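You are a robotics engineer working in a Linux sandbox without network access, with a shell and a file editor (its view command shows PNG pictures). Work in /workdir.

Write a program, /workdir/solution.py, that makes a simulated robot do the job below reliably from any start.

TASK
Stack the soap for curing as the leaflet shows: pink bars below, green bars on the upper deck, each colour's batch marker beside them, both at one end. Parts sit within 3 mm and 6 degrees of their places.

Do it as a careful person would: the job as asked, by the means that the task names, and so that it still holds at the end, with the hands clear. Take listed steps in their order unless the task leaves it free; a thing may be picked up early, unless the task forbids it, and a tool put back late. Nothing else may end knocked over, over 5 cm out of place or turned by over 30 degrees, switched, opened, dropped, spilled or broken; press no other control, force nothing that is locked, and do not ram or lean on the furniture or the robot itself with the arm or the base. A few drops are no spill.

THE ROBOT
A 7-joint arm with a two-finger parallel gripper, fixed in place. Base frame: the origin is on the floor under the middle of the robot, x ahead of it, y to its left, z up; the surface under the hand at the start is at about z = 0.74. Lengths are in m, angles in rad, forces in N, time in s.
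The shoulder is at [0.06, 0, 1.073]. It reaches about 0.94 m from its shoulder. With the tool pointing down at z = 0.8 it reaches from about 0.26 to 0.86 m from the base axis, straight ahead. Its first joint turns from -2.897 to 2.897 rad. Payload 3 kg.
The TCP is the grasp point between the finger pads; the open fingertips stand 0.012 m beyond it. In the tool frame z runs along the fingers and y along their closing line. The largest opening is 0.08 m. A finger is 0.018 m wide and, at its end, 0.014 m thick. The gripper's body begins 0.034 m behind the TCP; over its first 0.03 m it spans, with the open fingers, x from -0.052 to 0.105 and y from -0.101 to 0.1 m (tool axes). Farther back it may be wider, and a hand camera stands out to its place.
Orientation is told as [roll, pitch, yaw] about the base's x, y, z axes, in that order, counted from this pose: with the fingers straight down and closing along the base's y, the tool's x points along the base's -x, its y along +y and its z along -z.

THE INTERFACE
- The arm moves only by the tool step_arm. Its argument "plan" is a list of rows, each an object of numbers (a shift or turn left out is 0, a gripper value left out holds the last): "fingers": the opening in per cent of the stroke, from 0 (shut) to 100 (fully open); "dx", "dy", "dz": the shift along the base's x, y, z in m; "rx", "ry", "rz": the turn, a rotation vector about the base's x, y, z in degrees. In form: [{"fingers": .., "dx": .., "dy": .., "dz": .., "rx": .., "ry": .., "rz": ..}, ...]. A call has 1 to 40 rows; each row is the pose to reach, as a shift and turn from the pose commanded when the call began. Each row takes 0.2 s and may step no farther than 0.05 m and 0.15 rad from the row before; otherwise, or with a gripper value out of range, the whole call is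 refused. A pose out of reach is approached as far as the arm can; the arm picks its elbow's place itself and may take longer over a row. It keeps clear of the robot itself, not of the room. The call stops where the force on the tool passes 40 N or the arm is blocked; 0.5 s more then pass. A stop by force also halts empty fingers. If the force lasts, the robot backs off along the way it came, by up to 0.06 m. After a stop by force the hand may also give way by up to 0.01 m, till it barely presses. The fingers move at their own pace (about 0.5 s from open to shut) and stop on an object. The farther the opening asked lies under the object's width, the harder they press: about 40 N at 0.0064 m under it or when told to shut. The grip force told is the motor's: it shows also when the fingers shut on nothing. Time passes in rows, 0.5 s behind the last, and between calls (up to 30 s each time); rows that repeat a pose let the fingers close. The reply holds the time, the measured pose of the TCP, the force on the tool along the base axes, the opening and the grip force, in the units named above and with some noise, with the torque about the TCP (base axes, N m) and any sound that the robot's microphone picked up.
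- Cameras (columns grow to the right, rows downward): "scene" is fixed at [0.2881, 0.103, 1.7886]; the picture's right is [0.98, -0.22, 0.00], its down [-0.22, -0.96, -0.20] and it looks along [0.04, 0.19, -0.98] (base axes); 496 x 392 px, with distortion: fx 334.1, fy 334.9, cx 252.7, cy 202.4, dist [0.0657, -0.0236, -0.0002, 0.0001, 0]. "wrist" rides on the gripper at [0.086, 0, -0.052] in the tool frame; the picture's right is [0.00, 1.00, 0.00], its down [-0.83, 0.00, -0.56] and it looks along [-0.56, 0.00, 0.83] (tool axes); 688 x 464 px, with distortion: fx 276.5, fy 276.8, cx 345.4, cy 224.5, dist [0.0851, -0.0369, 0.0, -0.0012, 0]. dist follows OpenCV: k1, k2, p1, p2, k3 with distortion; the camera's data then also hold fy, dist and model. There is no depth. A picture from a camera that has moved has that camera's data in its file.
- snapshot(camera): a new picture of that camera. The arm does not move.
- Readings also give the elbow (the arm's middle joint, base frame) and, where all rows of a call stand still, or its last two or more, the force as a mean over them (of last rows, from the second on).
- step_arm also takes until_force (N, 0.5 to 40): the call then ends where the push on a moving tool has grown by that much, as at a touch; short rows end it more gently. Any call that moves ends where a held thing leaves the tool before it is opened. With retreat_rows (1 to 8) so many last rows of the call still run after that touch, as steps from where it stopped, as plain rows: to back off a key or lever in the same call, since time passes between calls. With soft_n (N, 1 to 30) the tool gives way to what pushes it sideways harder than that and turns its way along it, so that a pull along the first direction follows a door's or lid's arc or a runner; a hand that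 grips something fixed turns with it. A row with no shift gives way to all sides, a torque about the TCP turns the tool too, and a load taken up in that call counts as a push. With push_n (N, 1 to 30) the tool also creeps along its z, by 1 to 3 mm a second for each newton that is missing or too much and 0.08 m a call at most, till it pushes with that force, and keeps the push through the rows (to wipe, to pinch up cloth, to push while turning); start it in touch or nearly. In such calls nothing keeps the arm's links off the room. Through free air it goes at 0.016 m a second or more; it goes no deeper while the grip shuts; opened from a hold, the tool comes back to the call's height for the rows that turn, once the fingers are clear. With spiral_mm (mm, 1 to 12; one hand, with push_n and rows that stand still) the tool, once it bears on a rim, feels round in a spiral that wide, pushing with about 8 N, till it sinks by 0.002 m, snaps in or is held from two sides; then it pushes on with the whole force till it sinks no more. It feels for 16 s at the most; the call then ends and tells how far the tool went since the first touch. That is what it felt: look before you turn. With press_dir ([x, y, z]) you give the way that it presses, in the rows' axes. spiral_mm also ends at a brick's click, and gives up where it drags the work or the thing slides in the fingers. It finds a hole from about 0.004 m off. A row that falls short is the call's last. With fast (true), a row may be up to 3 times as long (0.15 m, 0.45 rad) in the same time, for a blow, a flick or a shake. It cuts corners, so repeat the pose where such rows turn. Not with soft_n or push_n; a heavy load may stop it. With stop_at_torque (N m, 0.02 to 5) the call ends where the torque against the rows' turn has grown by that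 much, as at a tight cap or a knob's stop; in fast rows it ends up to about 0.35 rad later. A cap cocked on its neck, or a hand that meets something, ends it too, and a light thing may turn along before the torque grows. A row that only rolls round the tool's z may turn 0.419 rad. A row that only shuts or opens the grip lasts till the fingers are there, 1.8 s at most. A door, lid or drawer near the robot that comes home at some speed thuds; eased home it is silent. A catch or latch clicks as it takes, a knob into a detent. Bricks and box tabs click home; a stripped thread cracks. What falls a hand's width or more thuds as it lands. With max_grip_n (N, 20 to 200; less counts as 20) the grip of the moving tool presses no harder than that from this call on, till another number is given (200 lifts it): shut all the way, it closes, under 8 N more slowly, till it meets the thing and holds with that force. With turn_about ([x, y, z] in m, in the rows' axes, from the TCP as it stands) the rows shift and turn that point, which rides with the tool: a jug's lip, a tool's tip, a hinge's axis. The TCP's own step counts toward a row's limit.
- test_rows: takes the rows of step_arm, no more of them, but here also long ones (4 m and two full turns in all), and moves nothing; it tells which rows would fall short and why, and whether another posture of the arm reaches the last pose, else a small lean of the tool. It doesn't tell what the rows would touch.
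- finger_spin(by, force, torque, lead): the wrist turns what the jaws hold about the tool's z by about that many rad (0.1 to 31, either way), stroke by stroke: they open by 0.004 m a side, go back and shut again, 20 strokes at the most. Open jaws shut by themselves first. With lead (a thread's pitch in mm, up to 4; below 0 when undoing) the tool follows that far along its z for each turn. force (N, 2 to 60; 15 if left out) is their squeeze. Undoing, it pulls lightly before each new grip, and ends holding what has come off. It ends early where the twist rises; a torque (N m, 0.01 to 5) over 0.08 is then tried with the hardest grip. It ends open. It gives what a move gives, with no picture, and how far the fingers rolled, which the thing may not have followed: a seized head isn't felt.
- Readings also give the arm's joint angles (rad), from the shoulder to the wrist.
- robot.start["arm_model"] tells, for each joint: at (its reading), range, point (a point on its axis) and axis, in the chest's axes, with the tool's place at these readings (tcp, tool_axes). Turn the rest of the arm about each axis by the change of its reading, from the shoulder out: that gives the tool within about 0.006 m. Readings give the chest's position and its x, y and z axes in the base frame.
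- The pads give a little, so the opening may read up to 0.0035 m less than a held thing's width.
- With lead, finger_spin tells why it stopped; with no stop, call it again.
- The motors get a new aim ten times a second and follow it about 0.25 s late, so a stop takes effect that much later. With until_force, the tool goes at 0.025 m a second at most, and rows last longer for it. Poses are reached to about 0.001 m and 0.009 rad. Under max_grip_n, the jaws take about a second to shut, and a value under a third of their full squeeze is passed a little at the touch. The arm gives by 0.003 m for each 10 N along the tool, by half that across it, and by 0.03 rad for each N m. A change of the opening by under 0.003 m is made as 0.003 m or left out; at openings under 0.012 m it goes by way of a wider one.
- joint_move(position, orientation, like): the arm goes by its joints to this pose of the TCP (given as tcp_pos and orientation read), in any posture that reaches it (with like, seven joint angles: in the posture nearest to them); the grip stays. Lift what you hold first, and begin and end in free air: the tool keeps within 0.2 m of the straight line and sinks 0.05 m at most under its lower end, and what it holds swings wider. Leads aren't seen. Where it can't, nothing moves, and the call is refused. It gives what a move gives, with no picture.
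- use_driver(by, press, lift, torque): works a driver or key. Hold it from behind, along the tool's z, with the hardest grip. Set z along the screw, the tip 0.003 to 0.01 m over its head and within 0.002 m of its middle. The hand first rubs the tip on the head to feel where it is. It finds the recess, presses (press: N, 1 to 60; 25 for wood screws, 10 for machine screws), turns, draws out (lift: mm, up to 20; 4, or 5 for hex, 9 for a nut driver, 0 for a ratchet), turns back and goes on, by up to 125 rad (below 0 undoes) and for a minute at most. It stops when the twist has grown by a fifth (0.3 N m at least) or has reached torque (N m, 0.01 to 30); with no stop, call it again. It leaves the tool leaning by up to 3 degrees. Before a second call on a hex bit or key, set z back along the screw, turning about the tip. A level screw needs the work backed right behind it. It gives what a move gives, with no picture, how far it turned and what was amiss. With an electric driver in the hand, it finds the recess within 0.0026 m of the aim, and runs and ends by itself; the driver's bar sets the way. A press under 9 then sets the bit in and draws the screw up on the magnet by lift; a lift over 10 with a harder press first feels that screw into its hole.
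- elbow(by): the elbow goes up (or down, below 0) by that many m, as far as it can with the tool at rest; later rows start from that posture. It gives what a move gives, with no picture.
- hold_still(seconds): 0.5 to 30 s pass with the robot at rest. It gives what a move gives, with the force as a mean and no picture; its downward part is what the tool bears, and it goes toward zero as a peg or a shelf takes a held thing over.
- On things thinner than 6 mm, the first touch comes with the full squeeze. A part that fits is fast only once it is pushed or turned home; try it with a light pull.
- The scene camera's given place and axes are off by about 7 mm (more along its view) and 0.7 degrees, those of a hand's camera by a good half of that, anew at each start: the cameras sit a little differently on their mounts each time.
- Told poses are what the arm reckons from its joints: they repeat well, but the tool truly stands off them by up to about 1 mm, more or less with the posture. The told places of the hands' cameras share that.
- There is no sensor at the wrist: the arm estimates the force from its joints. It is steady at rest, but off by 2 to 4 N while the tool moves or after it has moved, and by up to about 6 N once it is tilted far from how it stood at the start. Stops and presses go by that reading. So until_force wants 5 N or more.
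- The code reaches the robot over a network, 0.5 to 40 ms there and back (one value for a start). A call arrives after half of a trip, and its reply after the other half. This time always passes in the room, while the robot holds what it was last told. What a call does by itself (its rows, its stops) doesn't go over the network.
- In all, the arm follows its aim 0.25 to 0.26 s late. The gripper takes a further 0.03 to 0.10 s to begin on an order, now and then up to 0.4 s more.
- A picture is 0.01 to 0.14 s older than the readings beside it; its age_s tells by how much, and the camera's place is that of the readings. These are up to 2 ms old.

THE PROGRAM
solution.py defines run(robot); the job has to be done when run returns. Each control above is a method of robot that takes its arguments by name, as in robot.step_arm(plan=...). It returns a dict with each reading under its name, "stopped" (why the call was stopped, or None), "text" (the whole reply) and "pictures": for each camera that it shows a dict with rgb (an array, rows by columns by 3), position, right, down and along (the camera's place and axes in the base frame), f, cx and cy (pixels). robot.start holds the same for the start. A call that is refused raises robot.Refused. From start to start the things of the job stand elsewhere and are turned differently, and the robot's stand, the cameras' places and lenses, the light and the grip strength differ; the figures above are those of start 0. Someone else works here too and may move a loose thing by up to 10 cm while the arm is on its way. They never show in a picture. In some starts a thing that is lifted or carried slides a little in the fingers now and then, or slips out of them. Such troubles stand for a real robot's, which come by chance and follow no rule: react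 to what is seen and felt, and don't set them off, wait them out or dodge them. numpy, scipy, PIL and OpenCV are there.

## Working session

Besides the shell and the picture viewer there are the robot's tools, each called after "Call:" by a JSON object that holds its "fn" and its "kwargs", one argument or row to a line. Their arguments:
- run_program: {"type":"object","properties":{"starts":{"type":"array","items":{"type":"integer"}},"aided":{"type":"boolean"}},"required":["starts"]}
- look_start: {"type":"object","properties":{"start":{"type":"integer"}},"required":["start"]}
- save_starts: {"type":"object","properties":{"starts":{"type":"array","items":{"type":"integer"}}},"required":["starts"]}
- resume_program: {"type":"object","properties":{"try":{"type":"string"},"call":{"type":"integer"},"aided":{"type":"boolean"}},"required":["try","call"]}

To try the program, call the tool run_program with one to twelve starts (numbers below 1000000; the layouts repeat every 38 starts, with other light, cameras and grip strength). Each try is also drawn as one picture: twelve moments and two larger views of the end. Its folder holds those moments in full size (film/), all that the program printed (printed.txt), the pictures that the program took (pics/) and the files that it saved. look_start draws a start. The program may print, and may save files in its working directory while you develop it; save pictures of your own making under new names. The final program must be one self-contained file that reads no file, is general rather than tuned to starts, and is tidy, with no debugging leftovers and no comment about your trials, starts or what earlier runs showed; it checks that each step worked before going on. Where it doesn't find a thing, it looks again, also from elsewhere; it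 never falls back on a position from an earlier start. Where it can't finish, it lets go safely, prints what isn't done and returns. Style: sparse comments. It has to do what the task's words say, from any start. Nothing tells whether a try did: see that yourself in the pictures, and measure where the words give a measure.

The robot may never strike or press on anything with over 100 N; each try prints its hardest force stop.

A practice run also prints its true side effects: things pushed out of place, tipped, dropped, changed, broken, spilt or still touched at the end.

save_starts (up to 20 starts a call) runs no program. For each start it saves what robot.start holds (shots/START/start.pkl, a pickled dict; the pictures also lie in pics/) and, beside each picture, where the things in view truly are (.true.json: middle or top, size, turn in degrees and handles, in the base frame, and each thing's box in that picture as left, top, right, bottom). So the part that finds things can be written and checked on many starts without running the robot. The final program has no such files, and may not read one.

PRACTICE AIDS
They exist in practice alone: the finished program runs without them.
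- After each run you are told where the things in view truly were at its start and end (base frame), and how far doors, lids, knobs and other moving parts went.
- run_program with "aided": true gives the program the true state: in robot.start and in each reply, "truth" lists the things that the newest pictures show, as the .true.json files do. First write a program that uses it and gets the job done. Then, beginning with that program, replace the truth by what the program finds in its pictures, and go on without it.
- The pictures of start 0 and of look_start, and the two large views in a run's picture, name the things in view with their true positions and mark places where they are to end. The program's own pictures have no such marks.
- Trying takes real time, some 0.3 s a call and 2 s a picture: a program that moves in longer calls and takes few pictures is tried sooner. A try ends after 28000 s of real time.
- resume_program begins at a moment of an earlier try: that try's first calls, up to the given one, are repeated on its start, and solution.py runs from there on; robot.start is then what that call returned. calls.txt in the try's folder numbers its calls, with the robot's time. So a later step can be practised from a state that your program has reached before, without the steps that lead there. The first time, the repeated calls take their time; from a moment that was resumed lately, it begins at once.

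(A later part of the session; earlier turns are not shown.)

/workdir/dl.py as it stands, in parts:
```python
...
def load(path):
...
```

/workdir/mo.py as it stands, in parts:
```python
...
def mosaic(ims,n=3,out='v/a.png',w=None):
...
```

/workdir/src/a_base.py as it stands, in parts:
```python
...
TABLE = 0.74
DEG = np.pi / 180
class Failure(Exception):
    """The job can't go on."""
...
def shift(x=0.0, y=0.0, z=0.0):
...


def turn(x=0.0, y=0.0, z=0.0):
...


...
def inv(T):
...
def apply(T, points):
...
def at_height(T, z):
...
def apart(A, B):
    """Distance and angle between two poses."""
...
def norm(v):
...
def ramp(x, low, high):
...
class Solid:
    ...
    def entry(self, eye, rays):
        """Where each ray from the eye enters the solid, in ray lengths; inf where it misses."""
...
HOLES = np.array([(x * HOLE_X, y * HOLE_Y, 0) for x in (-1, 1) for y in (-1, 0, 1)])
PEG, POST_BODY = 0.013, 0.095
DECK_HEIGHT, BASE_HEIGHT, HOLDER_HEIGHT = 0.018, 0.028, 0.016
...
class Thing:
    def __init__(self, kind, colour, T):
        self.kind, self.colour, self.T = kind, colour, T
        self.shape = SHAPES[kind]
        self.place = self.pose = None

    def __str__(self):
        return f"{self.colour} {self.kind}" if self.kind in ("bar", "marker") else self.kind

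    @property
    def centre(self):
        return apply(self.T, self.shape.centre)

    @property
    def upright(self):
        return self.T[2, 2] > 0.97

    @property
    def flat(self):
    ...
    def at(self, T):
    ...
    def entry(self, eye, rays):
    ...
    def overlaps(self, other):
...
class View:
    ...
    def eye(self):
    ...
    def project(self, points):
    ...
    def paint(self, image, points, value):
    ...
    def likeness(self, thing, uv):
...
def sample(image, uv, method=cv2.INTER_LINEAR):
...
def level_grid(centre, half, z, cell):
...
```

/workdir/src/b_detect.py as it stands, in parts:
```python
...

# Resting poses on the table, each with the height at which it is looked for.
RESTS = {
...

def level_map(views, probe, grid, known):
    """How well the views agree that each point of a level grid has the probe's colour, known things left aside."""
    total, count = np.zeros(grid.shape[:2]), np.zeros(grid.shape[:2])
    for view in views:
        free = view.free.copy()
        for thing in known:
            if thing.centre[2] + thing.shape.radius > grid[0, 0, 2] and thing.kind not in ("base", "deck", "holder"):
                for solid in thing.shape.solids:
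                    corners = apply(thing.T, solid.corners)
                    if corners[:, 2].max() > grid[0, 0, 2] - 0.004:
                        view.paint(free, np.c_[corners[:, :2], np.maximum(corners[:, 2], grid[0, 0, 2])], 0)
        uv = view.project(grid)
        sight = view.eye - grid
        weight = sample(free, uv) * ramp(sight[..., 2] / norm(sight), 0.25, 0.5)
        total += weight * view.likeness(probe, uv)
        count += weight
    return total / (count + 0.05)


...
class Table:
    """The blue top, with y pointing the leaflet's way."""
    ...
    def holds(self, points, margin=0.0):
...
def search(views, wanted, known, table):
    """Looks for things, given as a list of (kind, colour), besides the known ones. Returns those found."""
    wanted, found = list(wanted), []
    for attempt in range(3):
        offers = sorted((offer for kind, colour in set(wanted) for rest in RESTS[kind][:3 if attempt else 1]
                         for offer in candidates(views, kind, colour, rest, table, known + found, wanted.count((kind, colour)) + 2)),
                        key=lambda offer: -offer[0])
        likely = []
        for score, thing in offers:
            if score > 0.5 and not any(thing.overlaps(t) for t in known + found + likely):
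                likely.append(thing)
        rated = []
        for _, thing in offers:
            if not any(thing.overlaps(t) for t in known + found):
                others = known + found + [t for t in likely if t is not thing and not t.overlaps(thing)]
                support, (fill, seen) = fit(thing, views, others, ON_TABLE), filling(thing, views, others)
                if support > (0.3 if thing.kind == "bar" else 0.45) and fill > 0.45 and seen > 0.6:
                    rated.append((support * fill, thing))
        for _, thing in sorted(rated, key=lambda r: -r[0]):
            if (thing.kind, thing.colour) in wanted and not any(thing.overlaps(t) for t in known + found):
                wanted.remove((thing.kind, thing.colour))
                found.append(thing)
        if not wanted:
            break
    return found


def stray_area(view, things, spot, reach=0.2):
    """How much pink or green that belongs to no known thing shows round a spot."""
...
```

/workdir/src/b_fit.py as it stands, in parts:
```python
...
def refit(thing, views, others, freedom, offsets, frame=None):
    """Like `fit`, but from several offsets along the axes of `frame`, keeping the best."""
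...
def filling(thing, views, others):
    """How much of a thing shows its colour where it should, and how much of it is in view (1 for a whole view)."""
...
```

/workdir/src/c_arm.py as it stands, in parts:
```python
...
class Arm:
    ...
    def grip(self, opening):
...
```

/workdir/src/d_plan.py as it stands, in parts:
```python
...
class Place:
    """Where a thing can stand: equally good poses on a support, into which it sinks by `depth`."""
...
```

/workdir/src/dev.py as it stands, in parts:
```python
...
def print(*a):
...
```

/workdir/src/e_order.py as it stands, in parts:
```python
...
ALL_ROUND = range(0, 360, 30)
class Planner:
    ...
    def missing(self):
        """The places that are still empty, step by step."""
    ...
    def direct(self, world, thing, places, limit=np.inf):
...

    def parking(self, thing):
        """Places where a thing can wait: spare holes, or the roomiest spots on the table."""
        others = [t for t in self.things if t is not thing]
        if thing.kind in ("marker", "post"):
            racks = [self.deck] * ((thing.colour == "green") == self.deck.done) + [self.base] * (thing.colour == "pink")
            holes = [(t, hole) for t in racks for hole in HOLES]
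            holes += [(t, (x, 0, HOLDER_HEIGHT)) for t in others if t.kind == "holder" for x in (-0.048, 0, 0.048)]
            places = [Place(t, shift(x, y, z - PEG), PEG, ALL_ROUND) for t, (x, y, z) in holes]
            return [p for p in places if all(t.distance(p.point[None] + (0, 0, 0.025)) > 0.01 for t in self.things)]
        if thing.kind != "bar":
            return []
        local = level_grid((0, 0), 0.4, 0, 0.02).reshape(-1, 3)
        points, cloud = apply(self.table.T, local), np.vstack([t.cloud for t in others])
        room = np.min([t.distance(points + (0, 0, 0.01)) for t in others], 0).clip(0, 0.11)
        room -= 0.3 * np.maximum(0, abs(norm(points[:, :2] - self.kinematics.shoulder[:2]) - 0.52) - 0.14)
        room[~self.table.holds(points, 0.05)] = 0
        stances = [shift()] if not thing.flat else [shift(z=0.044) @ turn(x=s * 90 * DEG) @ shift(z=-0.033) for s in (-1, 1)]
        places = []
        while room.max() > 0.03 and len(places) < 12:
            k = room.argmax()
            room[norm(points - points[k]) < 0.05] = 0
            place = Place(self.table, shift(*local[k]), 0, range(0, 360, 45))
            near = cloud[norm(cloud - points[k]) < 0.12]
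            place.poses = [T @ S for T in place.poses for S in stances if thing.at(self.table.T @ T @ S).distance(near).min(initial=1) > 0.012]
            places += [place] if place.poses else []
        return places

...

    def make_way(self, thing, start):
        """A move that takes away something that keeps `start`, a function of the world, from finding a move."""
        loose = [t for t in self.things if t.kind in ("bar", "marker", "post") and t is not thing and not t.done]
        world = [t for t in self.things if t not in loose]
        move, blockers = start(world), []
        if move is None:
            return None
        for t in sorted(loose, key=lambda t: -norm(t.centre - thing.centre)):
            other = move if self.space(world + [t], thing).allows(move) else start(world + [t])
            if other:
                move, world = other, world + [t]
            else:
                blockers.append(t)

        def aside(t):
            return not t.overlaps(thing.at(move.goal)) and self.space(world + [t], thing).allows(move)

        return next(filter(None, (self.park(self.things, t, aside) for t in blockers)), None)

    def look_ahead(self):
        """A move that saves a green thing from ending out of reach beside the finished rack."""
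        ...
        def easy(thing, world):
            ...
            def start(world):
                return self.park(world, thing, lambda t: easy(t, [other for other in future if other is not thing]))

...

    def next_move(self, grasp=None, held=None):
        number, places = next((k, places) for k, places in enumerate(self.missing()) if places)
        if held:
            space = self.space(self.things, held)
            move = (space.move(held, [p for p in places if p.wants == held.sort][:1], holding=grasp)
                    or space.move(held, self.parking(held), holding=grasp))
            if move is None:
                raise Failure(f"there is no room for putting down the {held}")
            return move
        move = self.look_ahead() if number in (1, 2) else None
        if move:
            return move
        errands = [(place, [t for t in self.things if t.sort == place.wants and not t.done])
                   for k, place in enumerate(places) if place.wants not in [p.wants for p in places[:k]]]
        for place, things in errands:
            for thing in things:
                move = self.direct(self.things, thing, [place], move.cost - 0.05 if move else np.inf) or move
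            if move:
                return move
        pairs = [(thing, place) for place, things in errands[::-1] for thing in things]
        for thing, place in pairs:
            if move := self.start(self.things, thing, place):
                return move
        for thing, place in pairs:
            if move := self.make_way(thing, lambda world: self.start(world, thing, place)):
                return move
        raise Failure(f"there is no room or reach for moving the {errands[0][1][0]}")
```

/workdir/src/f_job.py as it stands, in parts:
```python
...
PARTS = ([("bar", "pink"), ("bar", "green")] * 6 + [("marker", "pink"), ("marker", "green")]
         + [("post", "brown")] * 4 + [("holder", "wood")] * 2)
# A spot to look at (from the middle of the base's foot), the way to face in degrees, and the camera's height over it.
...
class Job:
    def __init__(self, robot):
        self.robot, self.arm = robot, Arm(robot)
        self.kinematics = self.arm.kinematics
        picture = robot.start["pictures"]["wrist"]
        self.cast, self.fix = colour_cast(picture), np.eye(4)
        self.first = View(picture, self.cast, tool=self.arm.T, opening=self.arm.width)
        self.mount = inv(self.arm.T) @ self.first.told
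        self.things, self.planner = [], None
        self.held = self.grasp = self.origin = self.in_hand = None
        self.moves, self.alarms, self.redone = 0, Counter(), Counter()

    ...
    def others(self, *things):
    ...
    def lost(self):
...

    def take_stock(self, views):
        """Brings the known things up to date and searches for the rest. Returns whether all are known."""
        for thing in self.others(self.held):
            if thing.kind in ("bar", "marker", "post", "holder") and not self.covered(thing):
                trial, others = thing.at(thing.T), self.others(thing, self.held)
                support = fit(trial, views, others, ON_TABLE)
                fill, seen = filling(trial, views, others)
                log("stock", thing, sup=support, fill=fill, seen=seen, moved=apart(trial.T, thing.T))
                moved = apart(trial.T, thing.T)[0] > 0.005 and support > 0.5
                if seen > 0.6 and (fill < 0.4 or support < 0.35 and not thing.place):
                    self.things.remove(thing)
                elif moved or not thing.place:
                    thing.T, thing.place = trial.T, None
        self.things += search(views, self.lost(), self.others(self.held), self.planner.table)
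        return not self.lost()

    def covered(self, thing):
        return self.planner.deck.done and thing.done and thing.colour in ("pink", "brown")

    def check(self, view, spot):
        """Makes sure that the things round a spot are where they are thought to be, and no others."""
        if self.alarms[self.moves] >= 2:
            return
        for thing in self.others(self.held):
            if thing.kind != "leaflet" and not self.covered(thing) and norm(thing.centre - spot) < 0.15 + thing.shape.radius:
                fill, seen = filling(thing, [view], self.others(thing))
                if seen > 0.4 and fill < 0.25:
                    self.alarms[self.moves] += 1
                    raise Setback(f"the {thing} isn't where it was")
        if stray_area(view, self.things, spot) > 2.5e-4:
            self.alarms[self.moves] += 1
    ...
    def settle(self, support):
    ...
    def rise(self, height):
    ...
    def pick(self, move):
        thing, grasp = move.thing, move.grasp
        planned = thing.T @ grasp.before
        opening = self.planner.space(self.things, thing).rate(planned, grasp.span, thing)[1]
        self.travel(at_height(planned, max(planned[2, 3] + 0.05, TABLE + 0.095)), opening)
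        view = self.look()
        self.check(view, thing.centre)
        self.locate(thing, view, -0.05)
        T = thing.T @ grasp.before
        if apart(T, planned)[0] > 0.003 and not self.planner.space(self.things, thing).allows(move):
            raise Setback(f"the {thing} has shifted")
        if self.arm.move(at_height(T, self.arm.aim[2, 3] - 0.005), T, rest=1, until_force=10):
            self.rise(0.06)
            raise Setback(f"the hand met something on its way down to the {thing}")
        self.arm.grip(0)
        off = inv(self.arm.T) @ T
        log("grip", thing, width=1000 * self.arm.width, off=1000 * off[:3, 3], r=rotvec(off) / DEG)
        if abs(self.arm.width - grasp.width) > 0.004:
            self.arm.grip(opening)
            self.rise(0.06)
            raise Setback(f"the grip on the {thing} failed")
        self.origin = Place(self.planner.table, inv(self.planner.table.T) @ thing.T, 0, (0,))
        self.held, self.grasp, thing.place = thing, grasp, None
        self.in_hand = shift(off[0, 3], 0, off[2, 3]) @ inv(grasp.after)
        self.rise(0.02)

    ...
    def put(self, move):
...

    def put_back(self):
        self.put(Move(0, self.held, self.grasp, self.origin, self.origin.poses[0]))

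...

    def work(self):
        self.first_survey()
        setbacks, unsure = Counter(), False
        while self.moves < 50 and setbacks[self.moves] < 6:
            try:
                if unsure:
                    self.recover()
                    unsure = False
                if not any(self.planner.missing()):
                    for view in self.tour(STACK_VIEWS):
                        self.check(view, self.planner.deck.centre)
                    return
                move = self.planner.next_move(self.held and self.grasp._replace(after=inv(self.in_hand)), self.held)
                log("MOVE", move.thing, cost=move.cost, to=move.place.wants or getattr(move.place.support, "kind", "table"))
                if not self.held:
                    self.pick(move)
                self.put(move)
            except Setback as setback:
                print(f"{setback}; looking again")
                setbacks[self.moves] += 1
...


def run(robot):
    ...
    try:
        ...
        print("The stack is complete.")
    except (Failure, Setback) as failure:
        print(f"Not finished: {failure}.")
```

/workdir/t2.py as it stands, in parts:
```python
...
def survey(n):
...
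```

```bash
cd /workdir; cat >> src/b_detect.py <<'E'


def unexplained(view, probe, known):
    """+1 where the probe's colour shows and no known thing accounts for it, -1 where the probe can't be, else 0."""
    alike, tall = np.zeros_like(view.free), np.zeros_like(view.free)
    for thing in known:
        for solid in thing.shape.solids:
            corners = apply(thing.T, solid.swollen)
            if thing.colour in (probe.colour, "white") or thing.kind == probe.kind == "marker":
                view.paint(alike, corners, 1)
            elif corners[:, 2].max() > TABLE + 0.04:
                view.paint(tall, corners, 1)
    like = view.likeness(probe, np.indices(view.free.shape)[::-1].transpose(1, 2, 0))
    return (np.where(tall, ramp(like, 0.5, 0.9), ramp(like, 0.2, 0.7) * 2 - 1) * view.free * (1 - alike)).astype(np.float32)


def fit_block(half, point, eyes, rays, depths, weights):
    """The pose near a point of a block that meets as many rays of positive weight, and as few others, as can be."""
    rng, count = np.random.default_rng(0), 900
    R, t = Rotation.random(count, rng).as_matrix(), point + rng.normal(0, 0.3 * norm(half), (count, 3))
    for scale in 0.72 ** np.arange(12):
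        t[:, 2] = np.maximum(t[:, 2], TABLE + abs(R[:, 2]) @ half)
        start = ((eyes @ R) - (t[:, None] @ R)).astype(np.float32)
        rate = 1 / ((rays @ R).astype(np.float32) + 1e-9)
        middle, span = -start * rate, half.astype(np.float32) * abs(rate)
        first = (middle - span).max(-1)
        score = (first < np.minimum((middle + span).min(-1), depths)) @ weights
        best = np.argsort(-score)[:int(6 + 50 * scale)]
        parents = np.resize(best, count if scale > 0.3 else count // 2)
        noise = scale * rng.normal(0, 1, (len(parents), 6)) * (np.arange(len(parents)) >= len(best))[:, None]
        R, t = R[parents] @ Rotation.from_rotvec(0.3 * noise[:, 3:]).as_matrix(), t[parents] + 0.008 * noise[:, :3]
    T = shift(*t[0])
    T[:3, :3] = R[0]
    return T


def find_tumbled(views, probe, known, table):
    """Looks for one thing in any pose, also on top of others."""
    maps = [unexplained(view, probe, known) for view in views]
    grid = np.vstack([level_grid(table.T[:2, 3], 0.5, TABLE + z, 0.007) for z in np.arange(0.008, 0.22, 0.01)])
    votes = sum(sample(cv2.blur(image, (5, 5)), view.project(grid)) for view, image in zip(views, maps)) * table.holds(grid, -0.02)
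    box = np.c_[probe.shape.low, probe.shape.high] if probe.kind != "marker" else probe.shape.boxes[0]
    half, rated = (box[:, 1] - box[:, 0]) / 2, []
    for _ in range(4):
        point = grid[np.unravel_index(votes.argmax(), votes.shape)]
        near = norm(grid - point) < norm(half)
        if votes.max() < 1.2:
            break
        point = np.average(grid[near], 0, ramp(votes[near], 0.6 * votes.max(), votes.max()))
        votes[near] = 0
        eyes, rays, weights = [], [], []
        for view, image in zip(views, maps):
            disc = level_grid((0, 0), 1, 0, 0.1).reshape(-1, 3)
            uv = view.project(point + (1.2 * norm(half) + 0.015) * disc[norm(disc) < 1] @ view.T[:3, :3].T)
            weight = sample(image, uv)
            if (weight > 0.5).sum() > 2:
                rays.append(view.rays(uv[weight != 0]))
                weights.append(weight[weight != 0])
                eyes.append(np.tile(view.eye, (len(rays[-1]), 1)))
        if len(rays) < 2:
            continue
        depths = np.concatenate([np.min([t.entry(eye[0], r) for t in known], 0) for eye, r in zip(eyes, rays)])
        T = fit_block(half, point, np.vstack(eyes), np.vstack(rays), depths + 0.002, np.concatenate(weights))
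        for flip in (np.eye(4), turn(x=np.pi)):
            thing = probe.at(T @ flip @ shift(*-box.mean(1)))
            support, (fill, seen) = fit(thing, views, known, LOOSE, (0.008, 0.004, 0.002, 0.001)), filling(thing, views, known)
            log("tumbled", thing, at=1000 * thing.centre, z=thing.T[2, :3], sup=support, fill=fill, seen=seen)
            if support > 0.35 and fill > 0.5 and seen > 0.6 and not any(thing.overlaps(t) for t in known):
                rated.append((support * fill, thing))
    return max(rated, key=lambda r: r[0])[1] if rated else None
E
cat > t26.py <<'E'
# general search tested on ordinary surveys: leave one known thing out
from t2 import *
WS=pickle.load(open('worlds.pkl','rb')); rng=np.random.default_rng(0)
for n in map(int,sys.argv[1:]):
    views,base,deck=survey(n); W=[Thing(*w) for w in WS[n][1]]; table=Table.__new__(Table); table.T=WS[n][2]; out=[]
    pick=[W[1]]+[t for t in W if t.kind=='marker']+[t for t in W if t.kind=='post'][:1]+list(rng.choice([t for t in W if t.kind=='bar'],3,False))
    for t in pick:
        t0=time.time(); f=find_tumbled(views,t.at(np.eye(4)),[q for q in W if q is not t],table)
        if f is None: out.append(f'{t}: none'); continue
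        R=(inv(t.T)@f.T)[:3,:3]; a=np.degrees(np.arccos(np.clip(abs(np.diag(R)),0,1)))
        out.append(f'{t}: {1000*norm(f.centre-t.centre):.1f}mm {a[2] if t.kind=="post" else a.max():.0f}°'+(' FLIP' if R[2,2]<0 else '')+f' {time.time()-t0:.0f}s')
    print(n,' | '.join(out),flush=True)
E
python t26.py 0 2 3 > /tmp/a.txt 2>&1 & python t26.py 5 6 7 > /tmp/b.txt 2>&1; wait; cat /tmp/a.txt /tmp/b.txt
```

```text
0 deck: none | green marker: none | pink marker: none | post: 5.3mm 0° FLIP 10s | green bar: 1.9mm 0° 8s | pink bar: 2.0mm 0° 5s | green bar: 0.6mm 0° FLIP 3s
2 deck: none | green marker: none | pink marker: none | post: 0.7mm 0° FLIP 7s | green bar: none | green bar: 2.0mm 1° 4s | pink bar: 1.7mm 0° 4s
3 deck: none | green marker: none | pink marker: none | post: 7.1mm 0° FLIP 8s | pink bar: 1.3mm 1° 5s | green bar: none | green bar: 1.6mm 0° 6s
5 deck: none | pink marker: none | green marker: 0.5mm 1° 10s | post: 0.6mm 0° 8s | green bar: 1.7mm 0° 8s | green bar: 0.6mm 1° FLIP 5s | green bar: 0.6mm 0° FLIP 4s
6 deck: none | pink marker: 15.6mm 73° FLIP 8s | green marker: none | post: 4.9mm 0° FLIP 6s | green bar: 2.3mm 1° 4s | green bar: 1.9mm 0° 5s | pink bar: 1.1mm 0° 5s
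7 deck: none | pink marker: none | green marker: none | post: 0.7mm 0° FLIP 7s | green bar: 2.6mm 1° 5s | green bar: 7.0mm 12° 4s | green bar: 0.3mm 1° FLIP 5s
```

```bash
cd /workdir; cat > t27.py <<'E'
from t2 import *
from mo import mosaic
WS=pickle.load(open('worlds.pkl','rb')); n=int(sys.argv[1])
views,base,deck=survey(n); W=[Thing(*w) for w in WS[n][1]]; table=Table.__new__(Table); table.T=WS[n][2]; ims=[]
find_tumbled.__globals__['log']=lambda tag,t,**k:print('  ',t,{a:np.round(b,2).tolist() for a,b in k.items()})
for t in [W[1]]+[t for t in W if t.kind=='marker']:
    print(t,np.round(1000*t.centre)); known=[q for q in W if q is not t]
    find_tumbled(views,t.at(np.eye(4)),known,table)
    v=max(views,key=lambda v:filling(t,[v],known)[1]-norm(v.eye-t.centre)); m=unexplained(v,t,known)
    ims+=[v.rgb[::-1,::-1,::-1].copy(),cv2.cvtColor((127+127*m[::-1,::-1]).astype('u1'),cv2.COLOR_GRAY2BGR)]
mosaic(ims[:4],2)
E
python t27.py 2
```

```text
deck [370. 309. 749.]
   deck {'at': [362.33, 309.65, 784.27], 'z': [0.01, -0.6, 0.8], 'sup': 0.23, 'fill': 0.5600000023841858, 'seen': 5.59}
   deck {'at': [361.66, 310.05, 782.76], 'z': [0.0, 0.59, -0.81], 'sup': 0.25, 'fill': 0.5199999809265137, 'seen': 5.61}
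   deck {'at': [654.77, 461.46, 903.8], 'z': [-0.57, 0.48, 0.67], 'sup': 0.07, 'fill': 0.05999999865889549, 'seen': 1.01}
   deck {'at': [653.03, 462.89, 904.36], 'z': [-0.57, -0.48, -0.67], 'sup': 0.08, 'fill': 0.07000000029802322, 'seen': 1.13}
   deck {'at': [502.16, 665.79, 907.88], 'z': [0.7, -0.35, -0.62], 'sup': 0.11, 'fill': 0.28999999165534973, 'seen': 0.84}
   deck {'at': [497.81, 668.1, 907.73], 'z': [0.66, 0.34, 0.67], 'sup': 0.11, 'fill': 0.09000000357627869, 'seen': 1.15}
   deck {'at': [279.87, 405.25, 807.4], 'z': [-0.07, -0.97, 0.25], 'sup': 0.14, 'fill': 0.4000000059604645, 'seen': 4.98}
   deck {'at': [278.96, 405.94, 810.02], 'z': [-0.08, 0.97, -0.23], 'sup': 0.13, 'fill': 0.4099999964237213, 'seen': 4.91}
green marker [803. 229. 766.]
   green marker {'at': [382.33, 97.93, 747.34], 'z': [0.99, 0.13, -0.08], 'sup': 0.18, 'fill': 0.6800000071525574, 'seen': 5.91}
   green marker {'at': [397.05, 113.44, 749.03], 'z': [0.97, -0.24, 0.08], 'sup': 0.11, 'fill': 0.6100000143051147, 'seen': 5.97}
   green marker {'at': [375.1, 104.87, 747.03], 'z': [-0.99, -0.13, -0.05], 'sup': 0.19, 'fill': 0.6700000166893005, 'seen': 5.94}
   green marker {'at': [389.61, 120.22, 751.58], 'z': [-0.99, 0.13, 0.0], 'sup': 0.09, 'fill': 0.6100000143051147, 'seen': 6.0}
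   green marker {'at': [288.73, 191.07, 745.11], 'z': [1.0, -0.01, -0.07], 'sup': 0.24, 'fill': 0.6899999976158142, 'seen': 5.92}
   green marker {'at': [303.63, 205.84, 743.64], 'z': [1.0, 0.02, 0.06], 'sup': 0.14, 'fill': 0.6100000143051147, 'seen': 5.99}
   green marker {'at': [286.43, 193.37, 745.03], 'z': [-1.0, -0.0, -0.07], 'sup': 0.25, 'fill': 0.6899999976158142, 'seen': 5.86}
   green marker {'at': [301.25, 208.21, 743.57], 'z': [-1.0, 0.0, 0.08], 'sup': 0.15, 'fill': 0.6000000238418579, 'seen': 5.97}
pink marker [393. 701. 766.]
   pink marker {'at': [382.33, 97.93, 747.34], 'z': [0.99, 0.13, -0.08], 'sup': 0.18, 'fill': 0.6800000071525574, 'seen': 5.91}
   pink marker {'at': [397.03, 113.34, 748.6], 'z': [0.97, -0.24, 0.08], 'sup': 0.11, 'fill': 0.6100000143051147, 'seen': 5.97}
   pink marker {'at': [375.1, 104.87, 747.03], 'z': [-0.99, -0.13, -0.05], 'sup': 0.19, 'fill': 0.6700000166893005, 'seen': 5.94}
   pink marker {'at': [389.63, 120.22, 751.69], 'z': [-0.99, 0.13, 0.0], 'sup': 0.09, 'fill': 0.6100000143051147, 'seen': 6.0}
   pink marker {'at': [288.76, 191.05, 745.06], 'z': [1.0, -0.0, -0.07], 'sup': 0.24, 'fill': 0.6899999976158142, 'seen': 5.92}
   pink marker {'at': [303.57, 205.89, 743.55], 'z': [1.0, 0.03, 0.06], 'sup': 0.14, 'fill': 0.6100000143051147, 'seen': 5.99}
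   pink marker {'at': [286.47, 193.39, 745.19], 'z': [-1.0, -0.0, -0.08], 'sup': 0.26, 'fill': 0.6899999976158142, 'seen': 5.86}
   pink marker {'at': [301.23, 208.26, 743.56], 'z': [-1.0, -0.0, 0.08], 'sup': 0.15, 'fill': 0.6000000238418579, 'seen': 5.97}
```

View /workdir/v/a.png

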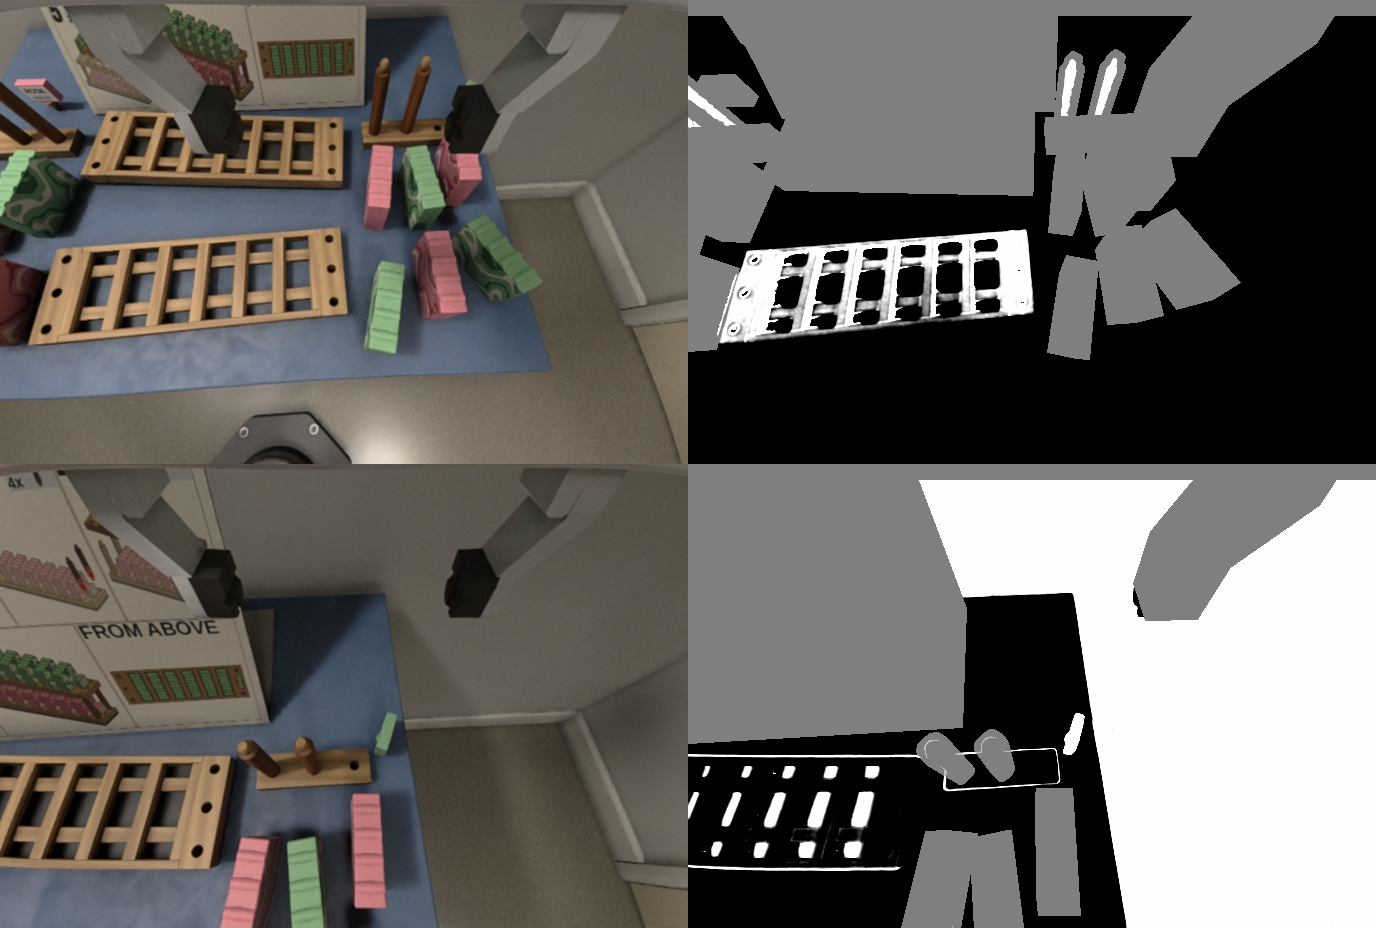

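```bash
cd /workdir; python - <<'E'
p='src/b_detect.py'; s=open(p).read()
a=s.index('def unexplained'); b=s.index('def fit_block')
s=s[:a]+'''def unexplained(view, probe, known):
    """+1 where the probe's colour shows and no known thing accounts for it, -1 where the probe can't be, else 0."""
    alike, tall = 1 - view.free, np.zeros_like(view.free)
    for thing in known:
        for solid in thing.shape.solids:
            corners = apply(thing.T, solid.swollen)
            if thing.colour in (probe.colour, "white") or {thing.colour, probe.colour} == {"wood", "brown"}:
                view.paint(alike, corners, 1)
            elif corners[:, 2].max() > TABLE + 0.04:
                view.paint(tall, corners, 1)
    own = ramp(view.like[probe.colour], 0.3, 0.8) * (1 - alike)
    if len(probe.shape.holes):
        own = cv2.morphologyEx(own, cv2.MORPH_CLOSE, cv2.getStructuringElement(cv2.MORPH_ELLIPSE, (41, 41)))
    other = ramp(view.likeness(probe, np.indices(own.shape)[::-1].transpose(1, 2, 0)), 0.5, 0.1) * (1 - alike) * (1 - tall)
    return (own - other * (1 - own)).astype(np.float32)


'''+s[b:]
open(p,'w').write(s)
E
python t26.py 0 2 3 > /tmp/a.txt 2>&1 & python t26.py 5 6 7 > /tmp/b.txt 2>&1; wait; cat /tmp/a.txt /tmp/b.txt; python t27.py 2 | cut -c1-170
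```

```text
0 deck: none | green marker: 2.3mm 2° 7s | pink marker: 0.4mm 1° 4s | post: 0.0mm 0° FLIP 1s | green bar: 2.0mm 0° 8s | pink bar: 2.0mm 0° 5s | green bar: 0.6mm 0° FLIP 3s
2 deck: 10.2mm 0° FLIP 7s | green marker: 0.4mm 1° 4s | pink marker: 0.5mm 1° 7s | post: none | green bar: none | green bar: 1.9mm 0° 5s | pink bar: 1.6mm 0° 3s
3 deck: 17.3mm 6° 7s | green marker: 16.3mm 65° FLIP 5s | pink marker: 0.5mm 1° 4s | post: 4.3mm 0° 2s | pink bar: 1.3mm 0° 6s | green bar: none | green bar: 1.6mm 0° 6s
5 deck: none | pink marker: 0.8mm 2° 4s | green marker: 0.3mm 1° 7s | post: none | green bar: 1.7mm 0° 7s | green bar: 0.7mm 1° FLIP 5s | green bar: 0.5mm 0° FLIP 5s
6 deck: none | pink marker: 10.7mm 68° 6s | green marker: 2.2mm 5° 3s | post: none | green bar: 2.3mm 1° 3s | green bar: 1.9mm 0° 4s | pink bar: 1.1mm 0° 4s
7 deck: 3.8mm 4° 7s | pink marker: 2.4mm 2° 3s | green marker: 0.5mm 1° 6s | post: 4.4mm 0° 2s | green bar: 1.0mm 1° FLIP 5s | green bar: 4.5mm 9° 3s | green bar: 2.0mm 0° 4s
deck [370. 309. 749.]
   deck {'at': [367.3, 312.34, 750.99], 'z': [-0.0, 0.06, 1.0], 'sup': 0.43, 'fill': 0.7099999785423279, 'seen': 6.06}
   deck {'at': [362.65, 316.23, 748.45], 'z': [0.0, -0.0, -1.0], 'sup': 0.51, 'fill': 0.6600000262260437, 'seen': 6.07}
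   deck {'at': [359.43, 319.76, 751.02], 'z': [-0.0, -0.05, 1.0], 'sup': 0.33, 'fill': 0.5899999737739563, 'seen': 5.95}
   deck {'at': [359.24, 319.4, 748.34], 'z': [-0.0, -0.0, -1.0], 'sup': 0.45, 'fill': 0.6100000143051147, 'seen': 6.07}
   deck {'at': [310.65, 356.58, 814.49], 'z': [0.08, 0.84, -0.54], 'sup': 0.14, 'fill': 0.4000000059604645, 'seen': 4.9}
   deck {'at': [310.96, 356.38, 814.57], 'z': [0.08, -0.84, 0.54], 'sup': 0.17, 'fill': 0.4099999964237213, 'seen': 4.91}
   deck {'at': [457.43, 206.44, 813.86], 'z': [-0.15, 0.8, -0.58], 'sup': 0.15, 'fill': 0.3799999952316284, 'seen': 4.84}
   deck {'at': [457.84, 206.39, 815.41], 'z': [-0.15, -0.8, 0.58], 'sup': 0.16, 'fill': 0.3799999952316284, 'seen': 4.73}
green marker [803. 229. 766.]
   green marker {'at': [802.52, 228.55, 788.19], 'z': [0.02, -0.03, -1.0], 'sup': 0.69, 'fill': 0.9200000166893005, 'seen': 3.02}
   green marker {'at': [803.21, 228.6, 765.81], 'z': [0.0, 0.01, 1.0], 'sup': 0.83, 'fill': 0.9100000262260437, 'seen': 3.17}
   green marker {'at': [809.9, 232.02, 774.47], 'z': [0.0, 0.9, 0.43], 'sup': 0.52, 'fill': 0.9200000166893005, 'seen': 3.03}
   green marker {'at': [794.78, 225.38, 779.89], 'z': [0.01, -0.92, -0.39], 'sup': 0.49, 'fill': 0.9200000166893005, 'seen': 3.19}
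   green marker {'at': [803.21, 228.52, 765.86], 'z': [-0.01, -0.01, 1.0], 'sup': 0.82, 'fill': 0.9200000166893005, 'seen': 3.19}
   green marker {'at': [802.53, 228.54, 788.29], 'z': [-0.02, 0.03, -1.0], 'sup': 0.69, 'fill': 0.9200000166893005, 'seen': 3.0}
pink marker [393. 701. 766.]
   pink marker {'at': [392.93, 701.71, 765.2], 'z': [0.01, -0.01, 1.0], 'sup': 0.79, 'fill': 0.7699999809265137, 'seen': 5.74}
   pink marker {'at': [393.26, 702.06, 786.26], 'z': [-0.0, -0.0, -1.0], 'sup': 0.58, 'fill': 0.7300000190734863, 'seen': 5.63}
   pink marker {'at': [400.53, 695.66, 768.36], 'z': [-0.08, 1.0, 0.01], 'sup': 0.42, 'fill': 0.7300000190734863, 'seen': 5.67}
   pink marker {'at': [389.56, 706.44, 769.35], 'z': [-0.07, -1.0, -0.05], 'sup': 0.5, 'fill': 0.7099999785423279, 'seen': 5.66}
   pink marker {'at': [393.03, 701.76, 765.08], 'z': [0.01, -0.01, 1.0], 'sup': 0.8, 'fill': 0.7699999809265137, 'seen': 5.74}
   pink marker {'at': [393.15, 702.85, 785.34], 'z': [-0.01, 0.03, -1.0], 'sup': 0.54, 'fill': 0.7300000190734863, 'seen': 5.66}
   pink marker {'at': [393.21, 702.0, 786.33], 'z': [-0.01, 0.0, -1.0], 'sup': 0.58, 'fill': 0.7699999809265137, 'seen': 5.72}
   pink marker {'at': [392.95, 701.72, 765.2], 'z': [-0.01, 0.01, 1.0], 'sup': 0.8, 'fill': 0.7799999713897705, 'seen': 5.61}
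```

```bash
cd /workdir; python - <<'E'
p='src/b_detect.py'; s=open(p).read()
a=s.index('# Resting poses'); b=s.index('def level_map')
s=s[:a]+'''# Resting poses on the table, the handiest first, each with the height at which it is looked for.
RESTS = {
    "bar": [(shift(), 0.064), (shift(0, 0.033, 0.044) @ turn(x=90 * DEG), 0.088), (shift(-0.033, 0, 0.013) @ turn(y=90 * DEG), 0.026)],
    "marker": [(shift(), 0.051), (shift(-0.025, 0, 0.0105) @ turn(y=95 * DEG), 0.0125)],
    "post": [(shift(z=0.003), 0.095), (shift(-0.06, 0, 0.009) @ turn(y=90 * DEG), 0.010)],
    "holder": [(shift(), HOLDER_HEIGHT)],
    "base": [(shift(z=BASE_HEIGHT), BASE_HEIGHT)],
    "deck": [(shift(z=DECK_HEIGHT), DECK_HEIGHT)],
}


'''+s[b:]
s=s.replace('''            if thing.centre[2] + thing.shape.radius > grid[0, 0, 2] and thing.kind not in ("base", "deck", "holder"):
                for solid in thing.shape.solids:
                    corners = apply(thing.T, solid.corners)
                    if corners[:, 2].max() > grid[0, 0, 2] - 0.004:
                        view.paint(free, np.c_[corners[:, :2], np.maximum(corners[:, 2], grid[0, 0, 2])], 0)
''','''            for solid in thing.shape.solids:
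                corners = apply(thing.T, solid.corners)
                if corners[:, 2].max() > grid[0, 0, 2] - 0.004:
                    view.paint(free, np.c_[corners[:, :2], np.maximum(corners[:, 2], grid[0, 0, 2])], 0)
''')
s=s.replace('''thing.colour in (probe.colour, "white") or {thing.colour, probe.colour} == {"wood", "brown"}:''','''thing.colour in (probe.colour, "white") or (thing.colour, probe.colour) == ("brown", "wood"):''')
s=s.replace('''        for flip in (np.eye(4), turn(x=np.pi)):
            thing = probe.at(T @ flip @ shift(*-box.mean(1)))
            support, (fill, seen) = fit(thing, views, known, LOOSE, (0.008, 0.004, 0.002, 0.001)), filling(thing, views, known)
''','''        for flip in (np.eye(4), turn(x=np.pi)):
            thing = probe.at(T @ flip @ shift(*-box.mean(1)))
            fit(thing, views, known, LOOSE, (0.008, 0.004))
            along = np.eye(6)[half.argmax()] * (0.003 + 0.03 * half.max())
            support = refit(thing, views, known, LOOSE, [k * along for k in (0, -1, 1)], thing.T @ shift(*thing.shape.centre))
            fill, seen = filling(thing, views, known)
            if thing.kind == "post":
                thing.T = thing.T @ turn(z=np.arctan2(-thing.T[2, 1], -thing.T[2, 0]))
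''')
s=s.replace('''        if not wanted:
            break
    return found
''','''        if not wanted:
            break
    for sort in wanted:
        found += filter(None, [find_tumbled(views, Thing(*sort, None), known + found, table)])
    return found
''')
open(p,'w').write(s)

p='src/e_order.py'; s=open(p).read()
a=s.index('    def parking'); b=s.index('    def make_way')
s=s[:a]+'''    def parking(self, thing, stance):
        """Places where a thing can wait in one of its resting poses: spare holes, or the roomiest spots on the table."""
        others = [t for t in self.things if t is not thing]
        if thing.kind in ("marker", "post") and stance == 0:
            racks = [self.deck] * ((thing.colour == "green") == self.deck.done) + [self.base] * (thing.colour == "pink")
            holes = [(t, hole) for t in racks for hole in HOLES]
            holes += [(t, (x, 0, HOLDER_HEIGHT)) for t in others if t.kind == "holder" for x in (-0.048, 0, 0.048)]
            places = [Place(t, shift(x, y, z - PEG), PEG, ALL_ROUND) for t, (x, y, z) in holes if t.upright]
            return [p for p in places if all(t.distance(p.point[None] + (0, 0, 0.025)) > 0.01 for t in self.things)]
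        local = level_grid((0, 0), 0.4, 0, 0.02).reshape(-1, 3)
        points, cloud = apply(self.table.T, local), np.vstack([t.cloud for t in others])
        room = np.min([t.distance(points + (0, 0, 0.01)) for t in others], 0).clip(0, 0.11)
        room -= 0.3 * np.maximum(0, abs(norm(points[:, :2] - self.kinematics.shoulder[:2]) - 0.52) - 0.14)
        room[~self.table.holds(points, 0.05)] = 0
        rests = [RESTS[thing.kind][stance][0] @ turn(z=a) for a in (0, np.pi)[:1 + bool(stance)]]
        places = []
        while room.max() > 0.03 and len(places) < 12:
            k = room.argmax()
            room[norm(points - points[k]) < 0.05] = 0
            place = Place(self.table, shift(*local[k]), 0, range(0, 360, 45))
            near = cloud[norm(cloud - points[k]) < thing.shape.radius + 0.06]
            place.poses = [T @ S for T in place.poses for S in rests if thing.at(self.table.T @ T @ S).distance(near).min(initial=1) > 0.012]
            places += [place] if place.poses else []
        return places

    def park(self, world, thing, suits, stances=None, holding=None):
        """The cheapest move to a waiting place, in the handiest resting pose, at which the thing passes a test, or None."""
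        space = self.space(world, thing)
        for stance in range(stances or (1 if thing.upright else len(RESTS[thing.kind]))):
            places = self.parking(thing, stance)
            for _ in range(8):
                move = space.move(thing, places, holding=holding)
                if move is None:
                    break
                if suits(thing.at(move.goal), stance):
                    return move
                places.remove(move.place)
        return None

    def start(self, world, thing, place, stances=None):
        """The first move of bringing a thing to a place, if need be by way of stops in ever handier resting poses."""
        move, rest = self.direct(world, thing, [place]), [t for t in world if t is not thing]
        if move or stances == 0:
            return move
        return self.park(world, thing, lambda t, stance: self.start(rest, t, place, stance), stances)

'''+s[b:]
s=s.replace("        def aside(t):\n","        def aside(t, _):\n")
s=s.replace("lambda t: easy(t, [other","lambda t, _: easy(t, [other")
s=s.replace("or space.move(held, self.parking(held), holding=grasp))","or self.park(self.things, held, lambda *_: True, len(RESTS[held.kind]), grasp))")
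open(p,'w').write(s)

p='src/a_base.py'; s=open(p).read()
a=s.index('    @property\n    def flat'); b=s.index('    @property\n    def cloud')
s=s[:a]+s[b:]
open(p,'w').write(s)

p='src/f_job.py'; s=open(p).read()
s=s.replace('''         + [("post", "brown")] * 4 + [("holder", "wood")] * 2)''','''         + [("post", "brown")] * 4 + [("holder", "wood")] * 2 + [("base", "wood"), ("deck", "wood")])''')
a=s.index('    def take_stock'); b=s.index('    def covered')
s=s[:a]+'''    def take_stock(self, views):
        """Brings the known things up to date and searches for the rest. Returns whether all are known."""
        for thing in self.others(self.held):
            if thing.kind != "leaflet" and not self.covered(thing):
                trial, others = thing.at(thing.T), self.others(thing, self.held)
                support = fit(trial, views, others, ON_TABLE)
                fill, seen = filling(trial, views, others)
                log("stock", thing, sup=support, fill=fill, seen=seen, moved=apart(trial.T, thing.T))
                distance, angle = apart(trial.T, thing.T)
                settled = thing.place or any(t.place and t.place.support is thing for t in self.things)
                if seen > 0.6 and (fill < 0.4 or not settled and support < (0.55 if len(thing.shape.holes) else 0.33)):
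                    self.things.remove(thing)
                elif support > 0.5 and (distance > 0.005 or angle > 6 * DEG and thing.kind != "post") or not settled and thing is not self.planner.base:
                    thing.T, thing.place = trial.T, None
                    self.settle(thing)
        for thing in search(views, self.lost(), self.others(self.held), self.planner.table):
            if thing.kind in ("base", "deck"):
                self.find_again(thing)
            else:
                self.things.append(thing)
        return not self.lost()

    def find_again(self, found):
        rack = getattr(self.planner, found.kind)
        turned = found.T @ turn(z=np.pi)
        rack.T, rack.place = min(found.T, turned, key=lambda T: apart(T, rack.T)[1]), None
        self.things.insert(0, rack)
        self.settle(rack)

'''+s[b:]
s=s.replace('''        self.origin = Place(self.planner.table, inv(self.planner.table.T) @ thing.T, 0, (0,))
''','')
s=s.replace("self.held = self.grasp = self.origin = self.in_hand = None","self.held = self.grasp = self.in_hand = None")
a=s.index('    def put_back'); b=s.index('    def work')
s=s[:a]+'''    def holding(self):
        return self.held and self.grasp._replace(after=inv(self.in_hand))

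    def put_aside(self):
        self.put(self.planner.aside(self.held, self.holding()))

    def recover(self):
        self.rise(max(0.01, TABLE + 0.13 - self.arm.T[2, 3]))
        if self.held is self.planner.deck:
            self.put_aside()
        self.survey()

    def let_go(self):
        """Puts down what the hand holds, on a spare place or else right below."""
        try:
            if self.held:
                self.put_aside()
        except (Failure, Setback):
            if self.held:
                self.arm.move(at_height(self.arm.aim, TABLE + 0.013), until_force=8)
                self.arm.grip(self.arm.width + 0.006)
                self.arm.move(shift(z=0.08) @ self.arm.aim)

'''+s[b:]
s=s.replace("self.planner.next_move(self.held and self.grasp._replace(after=inv(self.in_hand)), self.held)","self.planner.next_move(self.held, self.holding())")
s=s.replace('''    except (Failure, Setback) as failure:
        print(f"Not finished: {failure}.")''','''    except (Failure, Setback) as failure:
        job.let_go()
        print(f"Not finished: {failure}.")''')
open(p,'w').write(s)

p='src/e_order.py'; s=open(p).read()
a=s.index('    def next_move'); b=s.index('        move = self.look_ahead() if')
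s=s[:a]+'''    def aside(self, held, grasp):
        move = self.park(self.things, held, lambda *_: True, len(RESTS[held.kind]), grasp)
        if move is None:
            raise Failure(f"there is no room for putting down the {held}")
        return move

    def next_move(self, held, grasp):
        number, places = next((k, places) for k, places in enumerate(self.missing()) if places)
        if held:
            goals = [p for p in places if p.wants == held.sort][:1]
            return self.space(self.things, held).move(held, goals, holding=grasp) or self.aside(held, grasp)
'''+s[b:]
s=s.replace("def aside(t, _):","def out_of_way(t, _):").replace("self.park(self.things, t, aside)","self.park(self.things, t, out_of_way)")
open(p,'w').write(s)
E
python t3.py 0 2 3 5 6 7 > /tmp/a.txt 2>&1 & python t26.py 0 2 3 5 6 7 > /tmp/b.txt 2>&1; wait; cat /tmp/a.txt /tmp/b.txt
```

```text
0 20 10.3s 14 of 14 [1.8 0.8]
2 20 7.9s 14 of 14 [1.5 0.9]
3 20 7.7s 14 of 14 [1.1 2. ]
5 20 7.6s 14 of 14 [2.4 2. ]
6 20 6.5s 14 of 14 [2.6 1. ]
7 20 9.5s 14 of 14 [1.6 0.6]
0 deck: none | green marker: 2.3mm 2° 7s | pink marker: 0.4mm 1° 5s | post: 0.1mm 0° FLIP 10s | green bar: 2.0mm 0° 10s | pink bar: 2.0mm 0° 6s | green bar: 0.6mm 0° FLIP 4s
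2 deck: 0.4mm 0° 9s | green marker: 0.3mm 0° 3s | pink marker: 0.5mm 1° 7s | post: 1.0mm 0° FLIP 6s | green bar: none | green bar: 1.9mm 1° 5s | pink bar: 1.7mm 0° 4s
3 deck: 16.9mm 6° 9s | green marker: 15.7mm 63° FLIP 5s | pink marker: 0.4mm 1° 5s | post: 0.9mm 0° FLIP 6s | pink bar: 1.2mm 0° 6s | green bar: none | green bar: 0.7mm 0° FLIP 8s
5 deck: none | pink marker: 0.6mm 1° 4s | green marker: 0.3mm 1° 6s | post: 0.7mm 0° FLIP 6s | green bar: 1.7mm 0° 6s | green bar: 2.0mm 1° 4s | green bar: 0.7mm 1° FLIP 5s
6 deck: none | pink marker: 15.2mm 73° FLIP 5s | green marker: 1.1mm 3° 3s | post: 0.2mm 0° FLIP 5s | pink bar: 1.9mm 0° 5s | green bar: 2.3mm 1° 4s | pink bar: 1.7mm 0° 6s
7 deck: 2.4mm 3° 8s | pink marker: 1.0mm 0° 3s | green marker: 0.6mm 1° 5s | post: 0.7mm 0° FLIP 6s | green bar: 1.3mm 1° FLIP 4s | green bar: 0.6mm 1° FLIP 4s | pink bar: 1.5mm 0° 4s
```

```bash
cd /workdir; cat > t28.py <<'E'
from t2 import *
WS=pickle.load(open('worlds.pkl','rb'))
for n in map(int,sys.argv[1:]):
    views,base,deck=survey(n); W=[Thing(*w) for w in WS[n][1]]; table=Table.__new__(Table); table.T=WS[n][2]; out=[]
    for t in W[:2]:
        o=[q for q in W if q is not t]; t0=time.time(); f=search(views,[t.sort],o,table)
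        out.append(f'{t} sup {fit(t.at(t.T),views,o,ON_TABLE):.2f} fill {filling(t,views,o)[0]:.2f} '+('%.1fmm %.1f° %.0fs'%(1000*norm(f[0].centre-t.centre),(apart(f[0].T,t.T)[1]/DEG+90)%180-90,time.time()-t0) if f else 'none')+' shifted:'+' '.join('%.2f'%fit(t.at(t.T@shift(x,y)),views,o,ON_TABLE) for x,y in((0.046,0),(0.02,0),(0,0.012),(0,-0.05))))
    print(n,' | '.join(out),flush=True)
E
python t28.py 0 2 3 5 6 7 > /tmp/a.txt 2>&1 & python t28.py 9 10 13 14 17 18 > /tmp/b.txt 2>&1; wait; cat /tmp/a.txt /tmp/b.txt
```

```text
0 base sup 0.78 fill 0.83 0.1mm -0.0° 6s shifted:0.54 0.39 0.36 0.33 | deck sup 0.81 fill 0.86 0.1mm -0.0° 7s shifted:0.60 0.40 0.29 0.25
2 base sup 0.75 fill 0.82 0.2mm -0.1° 7s shifted:0.50 0.35 0.35 0.25 | deck sup 0.78 fill 0.77 0.2mm -0.0° 6s shifted:0.58 0.37 0.30 0.22
3 base sup 0.77 fill 0.85 0.1mm -0.0° 5s shifted:0.51 0.36 0.34 0.30 | deck sup 0.83 fill 0.93 0.1mm -0.0° 6s shifted:0.64 0.41 0.30 0.23
5 base sup 0.72 fill 0.86 0.1mm -0.1° 6s shifted:0.49 0.36 0.33 0.25 | deck sup 0.77 fill 0.87 0.1mm -0.0° 5s shifted:0.56 0.37 0.27 0.25
6 base sup 0.72 fill 0.86 0.1mm -0.0° 9s shifted:0.49 0.33 0.35 0.24 | deck sup 0.76 fill 0.76 0.0mm -0.0° 5s shifted:0.59 0.38 0.25 0.22
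7 base sup 0.72 fill 0.86 0.1mm -0.0° 6s shifted:0.50 0.34 0.35 0.26 | deck sup 0.76 fill 0.82 0.1mm -0.0° 4s shifted:0.58 0.37 0.27 0.21
9 base sup 0.76 fill 0.89 0.1mm 0.0° 6s shifted:0.53 0.36 0.33 0.28 | deck sup 0.80 fill 0.87 0.1mm 0.0° 6s shifted:0.60 0.37 0.29 0.23
10 base sup 0.77 fill 0.88 0.1mm -0.0° 7s shifted:0.51 0.40 0.37 0.26 | deck sup 0.82 fill 0.87 0.0mm -0.0° 6s shifted:0.62 0.41 0.29 0.24
13 base sup 0.76 fill 0.79 0.1mm -0.0° 6s shifted:0.53 0.35 0.34 0.27 | deck sup 0.79 fill 0.71 0.1mm -0.0° 6s shifted:0.58 0.38 0.27 0.25
14 base sup 0.79 fill 0.88 0.1mm -0.0° 5s shifted:0.57 0.39 0.39 0.28 | deck sup 0.81 fill 0.90 0.1mm -0.0° 4s shifted:0.60 0.38 0.33 0.24
17 base sup 0.78 fill 0.88 0.1mm -0.0° 4s shifted:0.56 0.38 0.37 0.27 | deck sup 0.81 fill 0.94 0.1mm -0.0° 8s shifted:0.62 0.41 0.31 0.23
18 base sup 0.75 fill 0.85 0.1mm -0.0° 6s shifted:0.51 0.35 0.33 0.25 | deck sup 0.78 fill 0.84 0.0mm -0.0° 5s shifted:0.58 0.37 0.28 0.22
```

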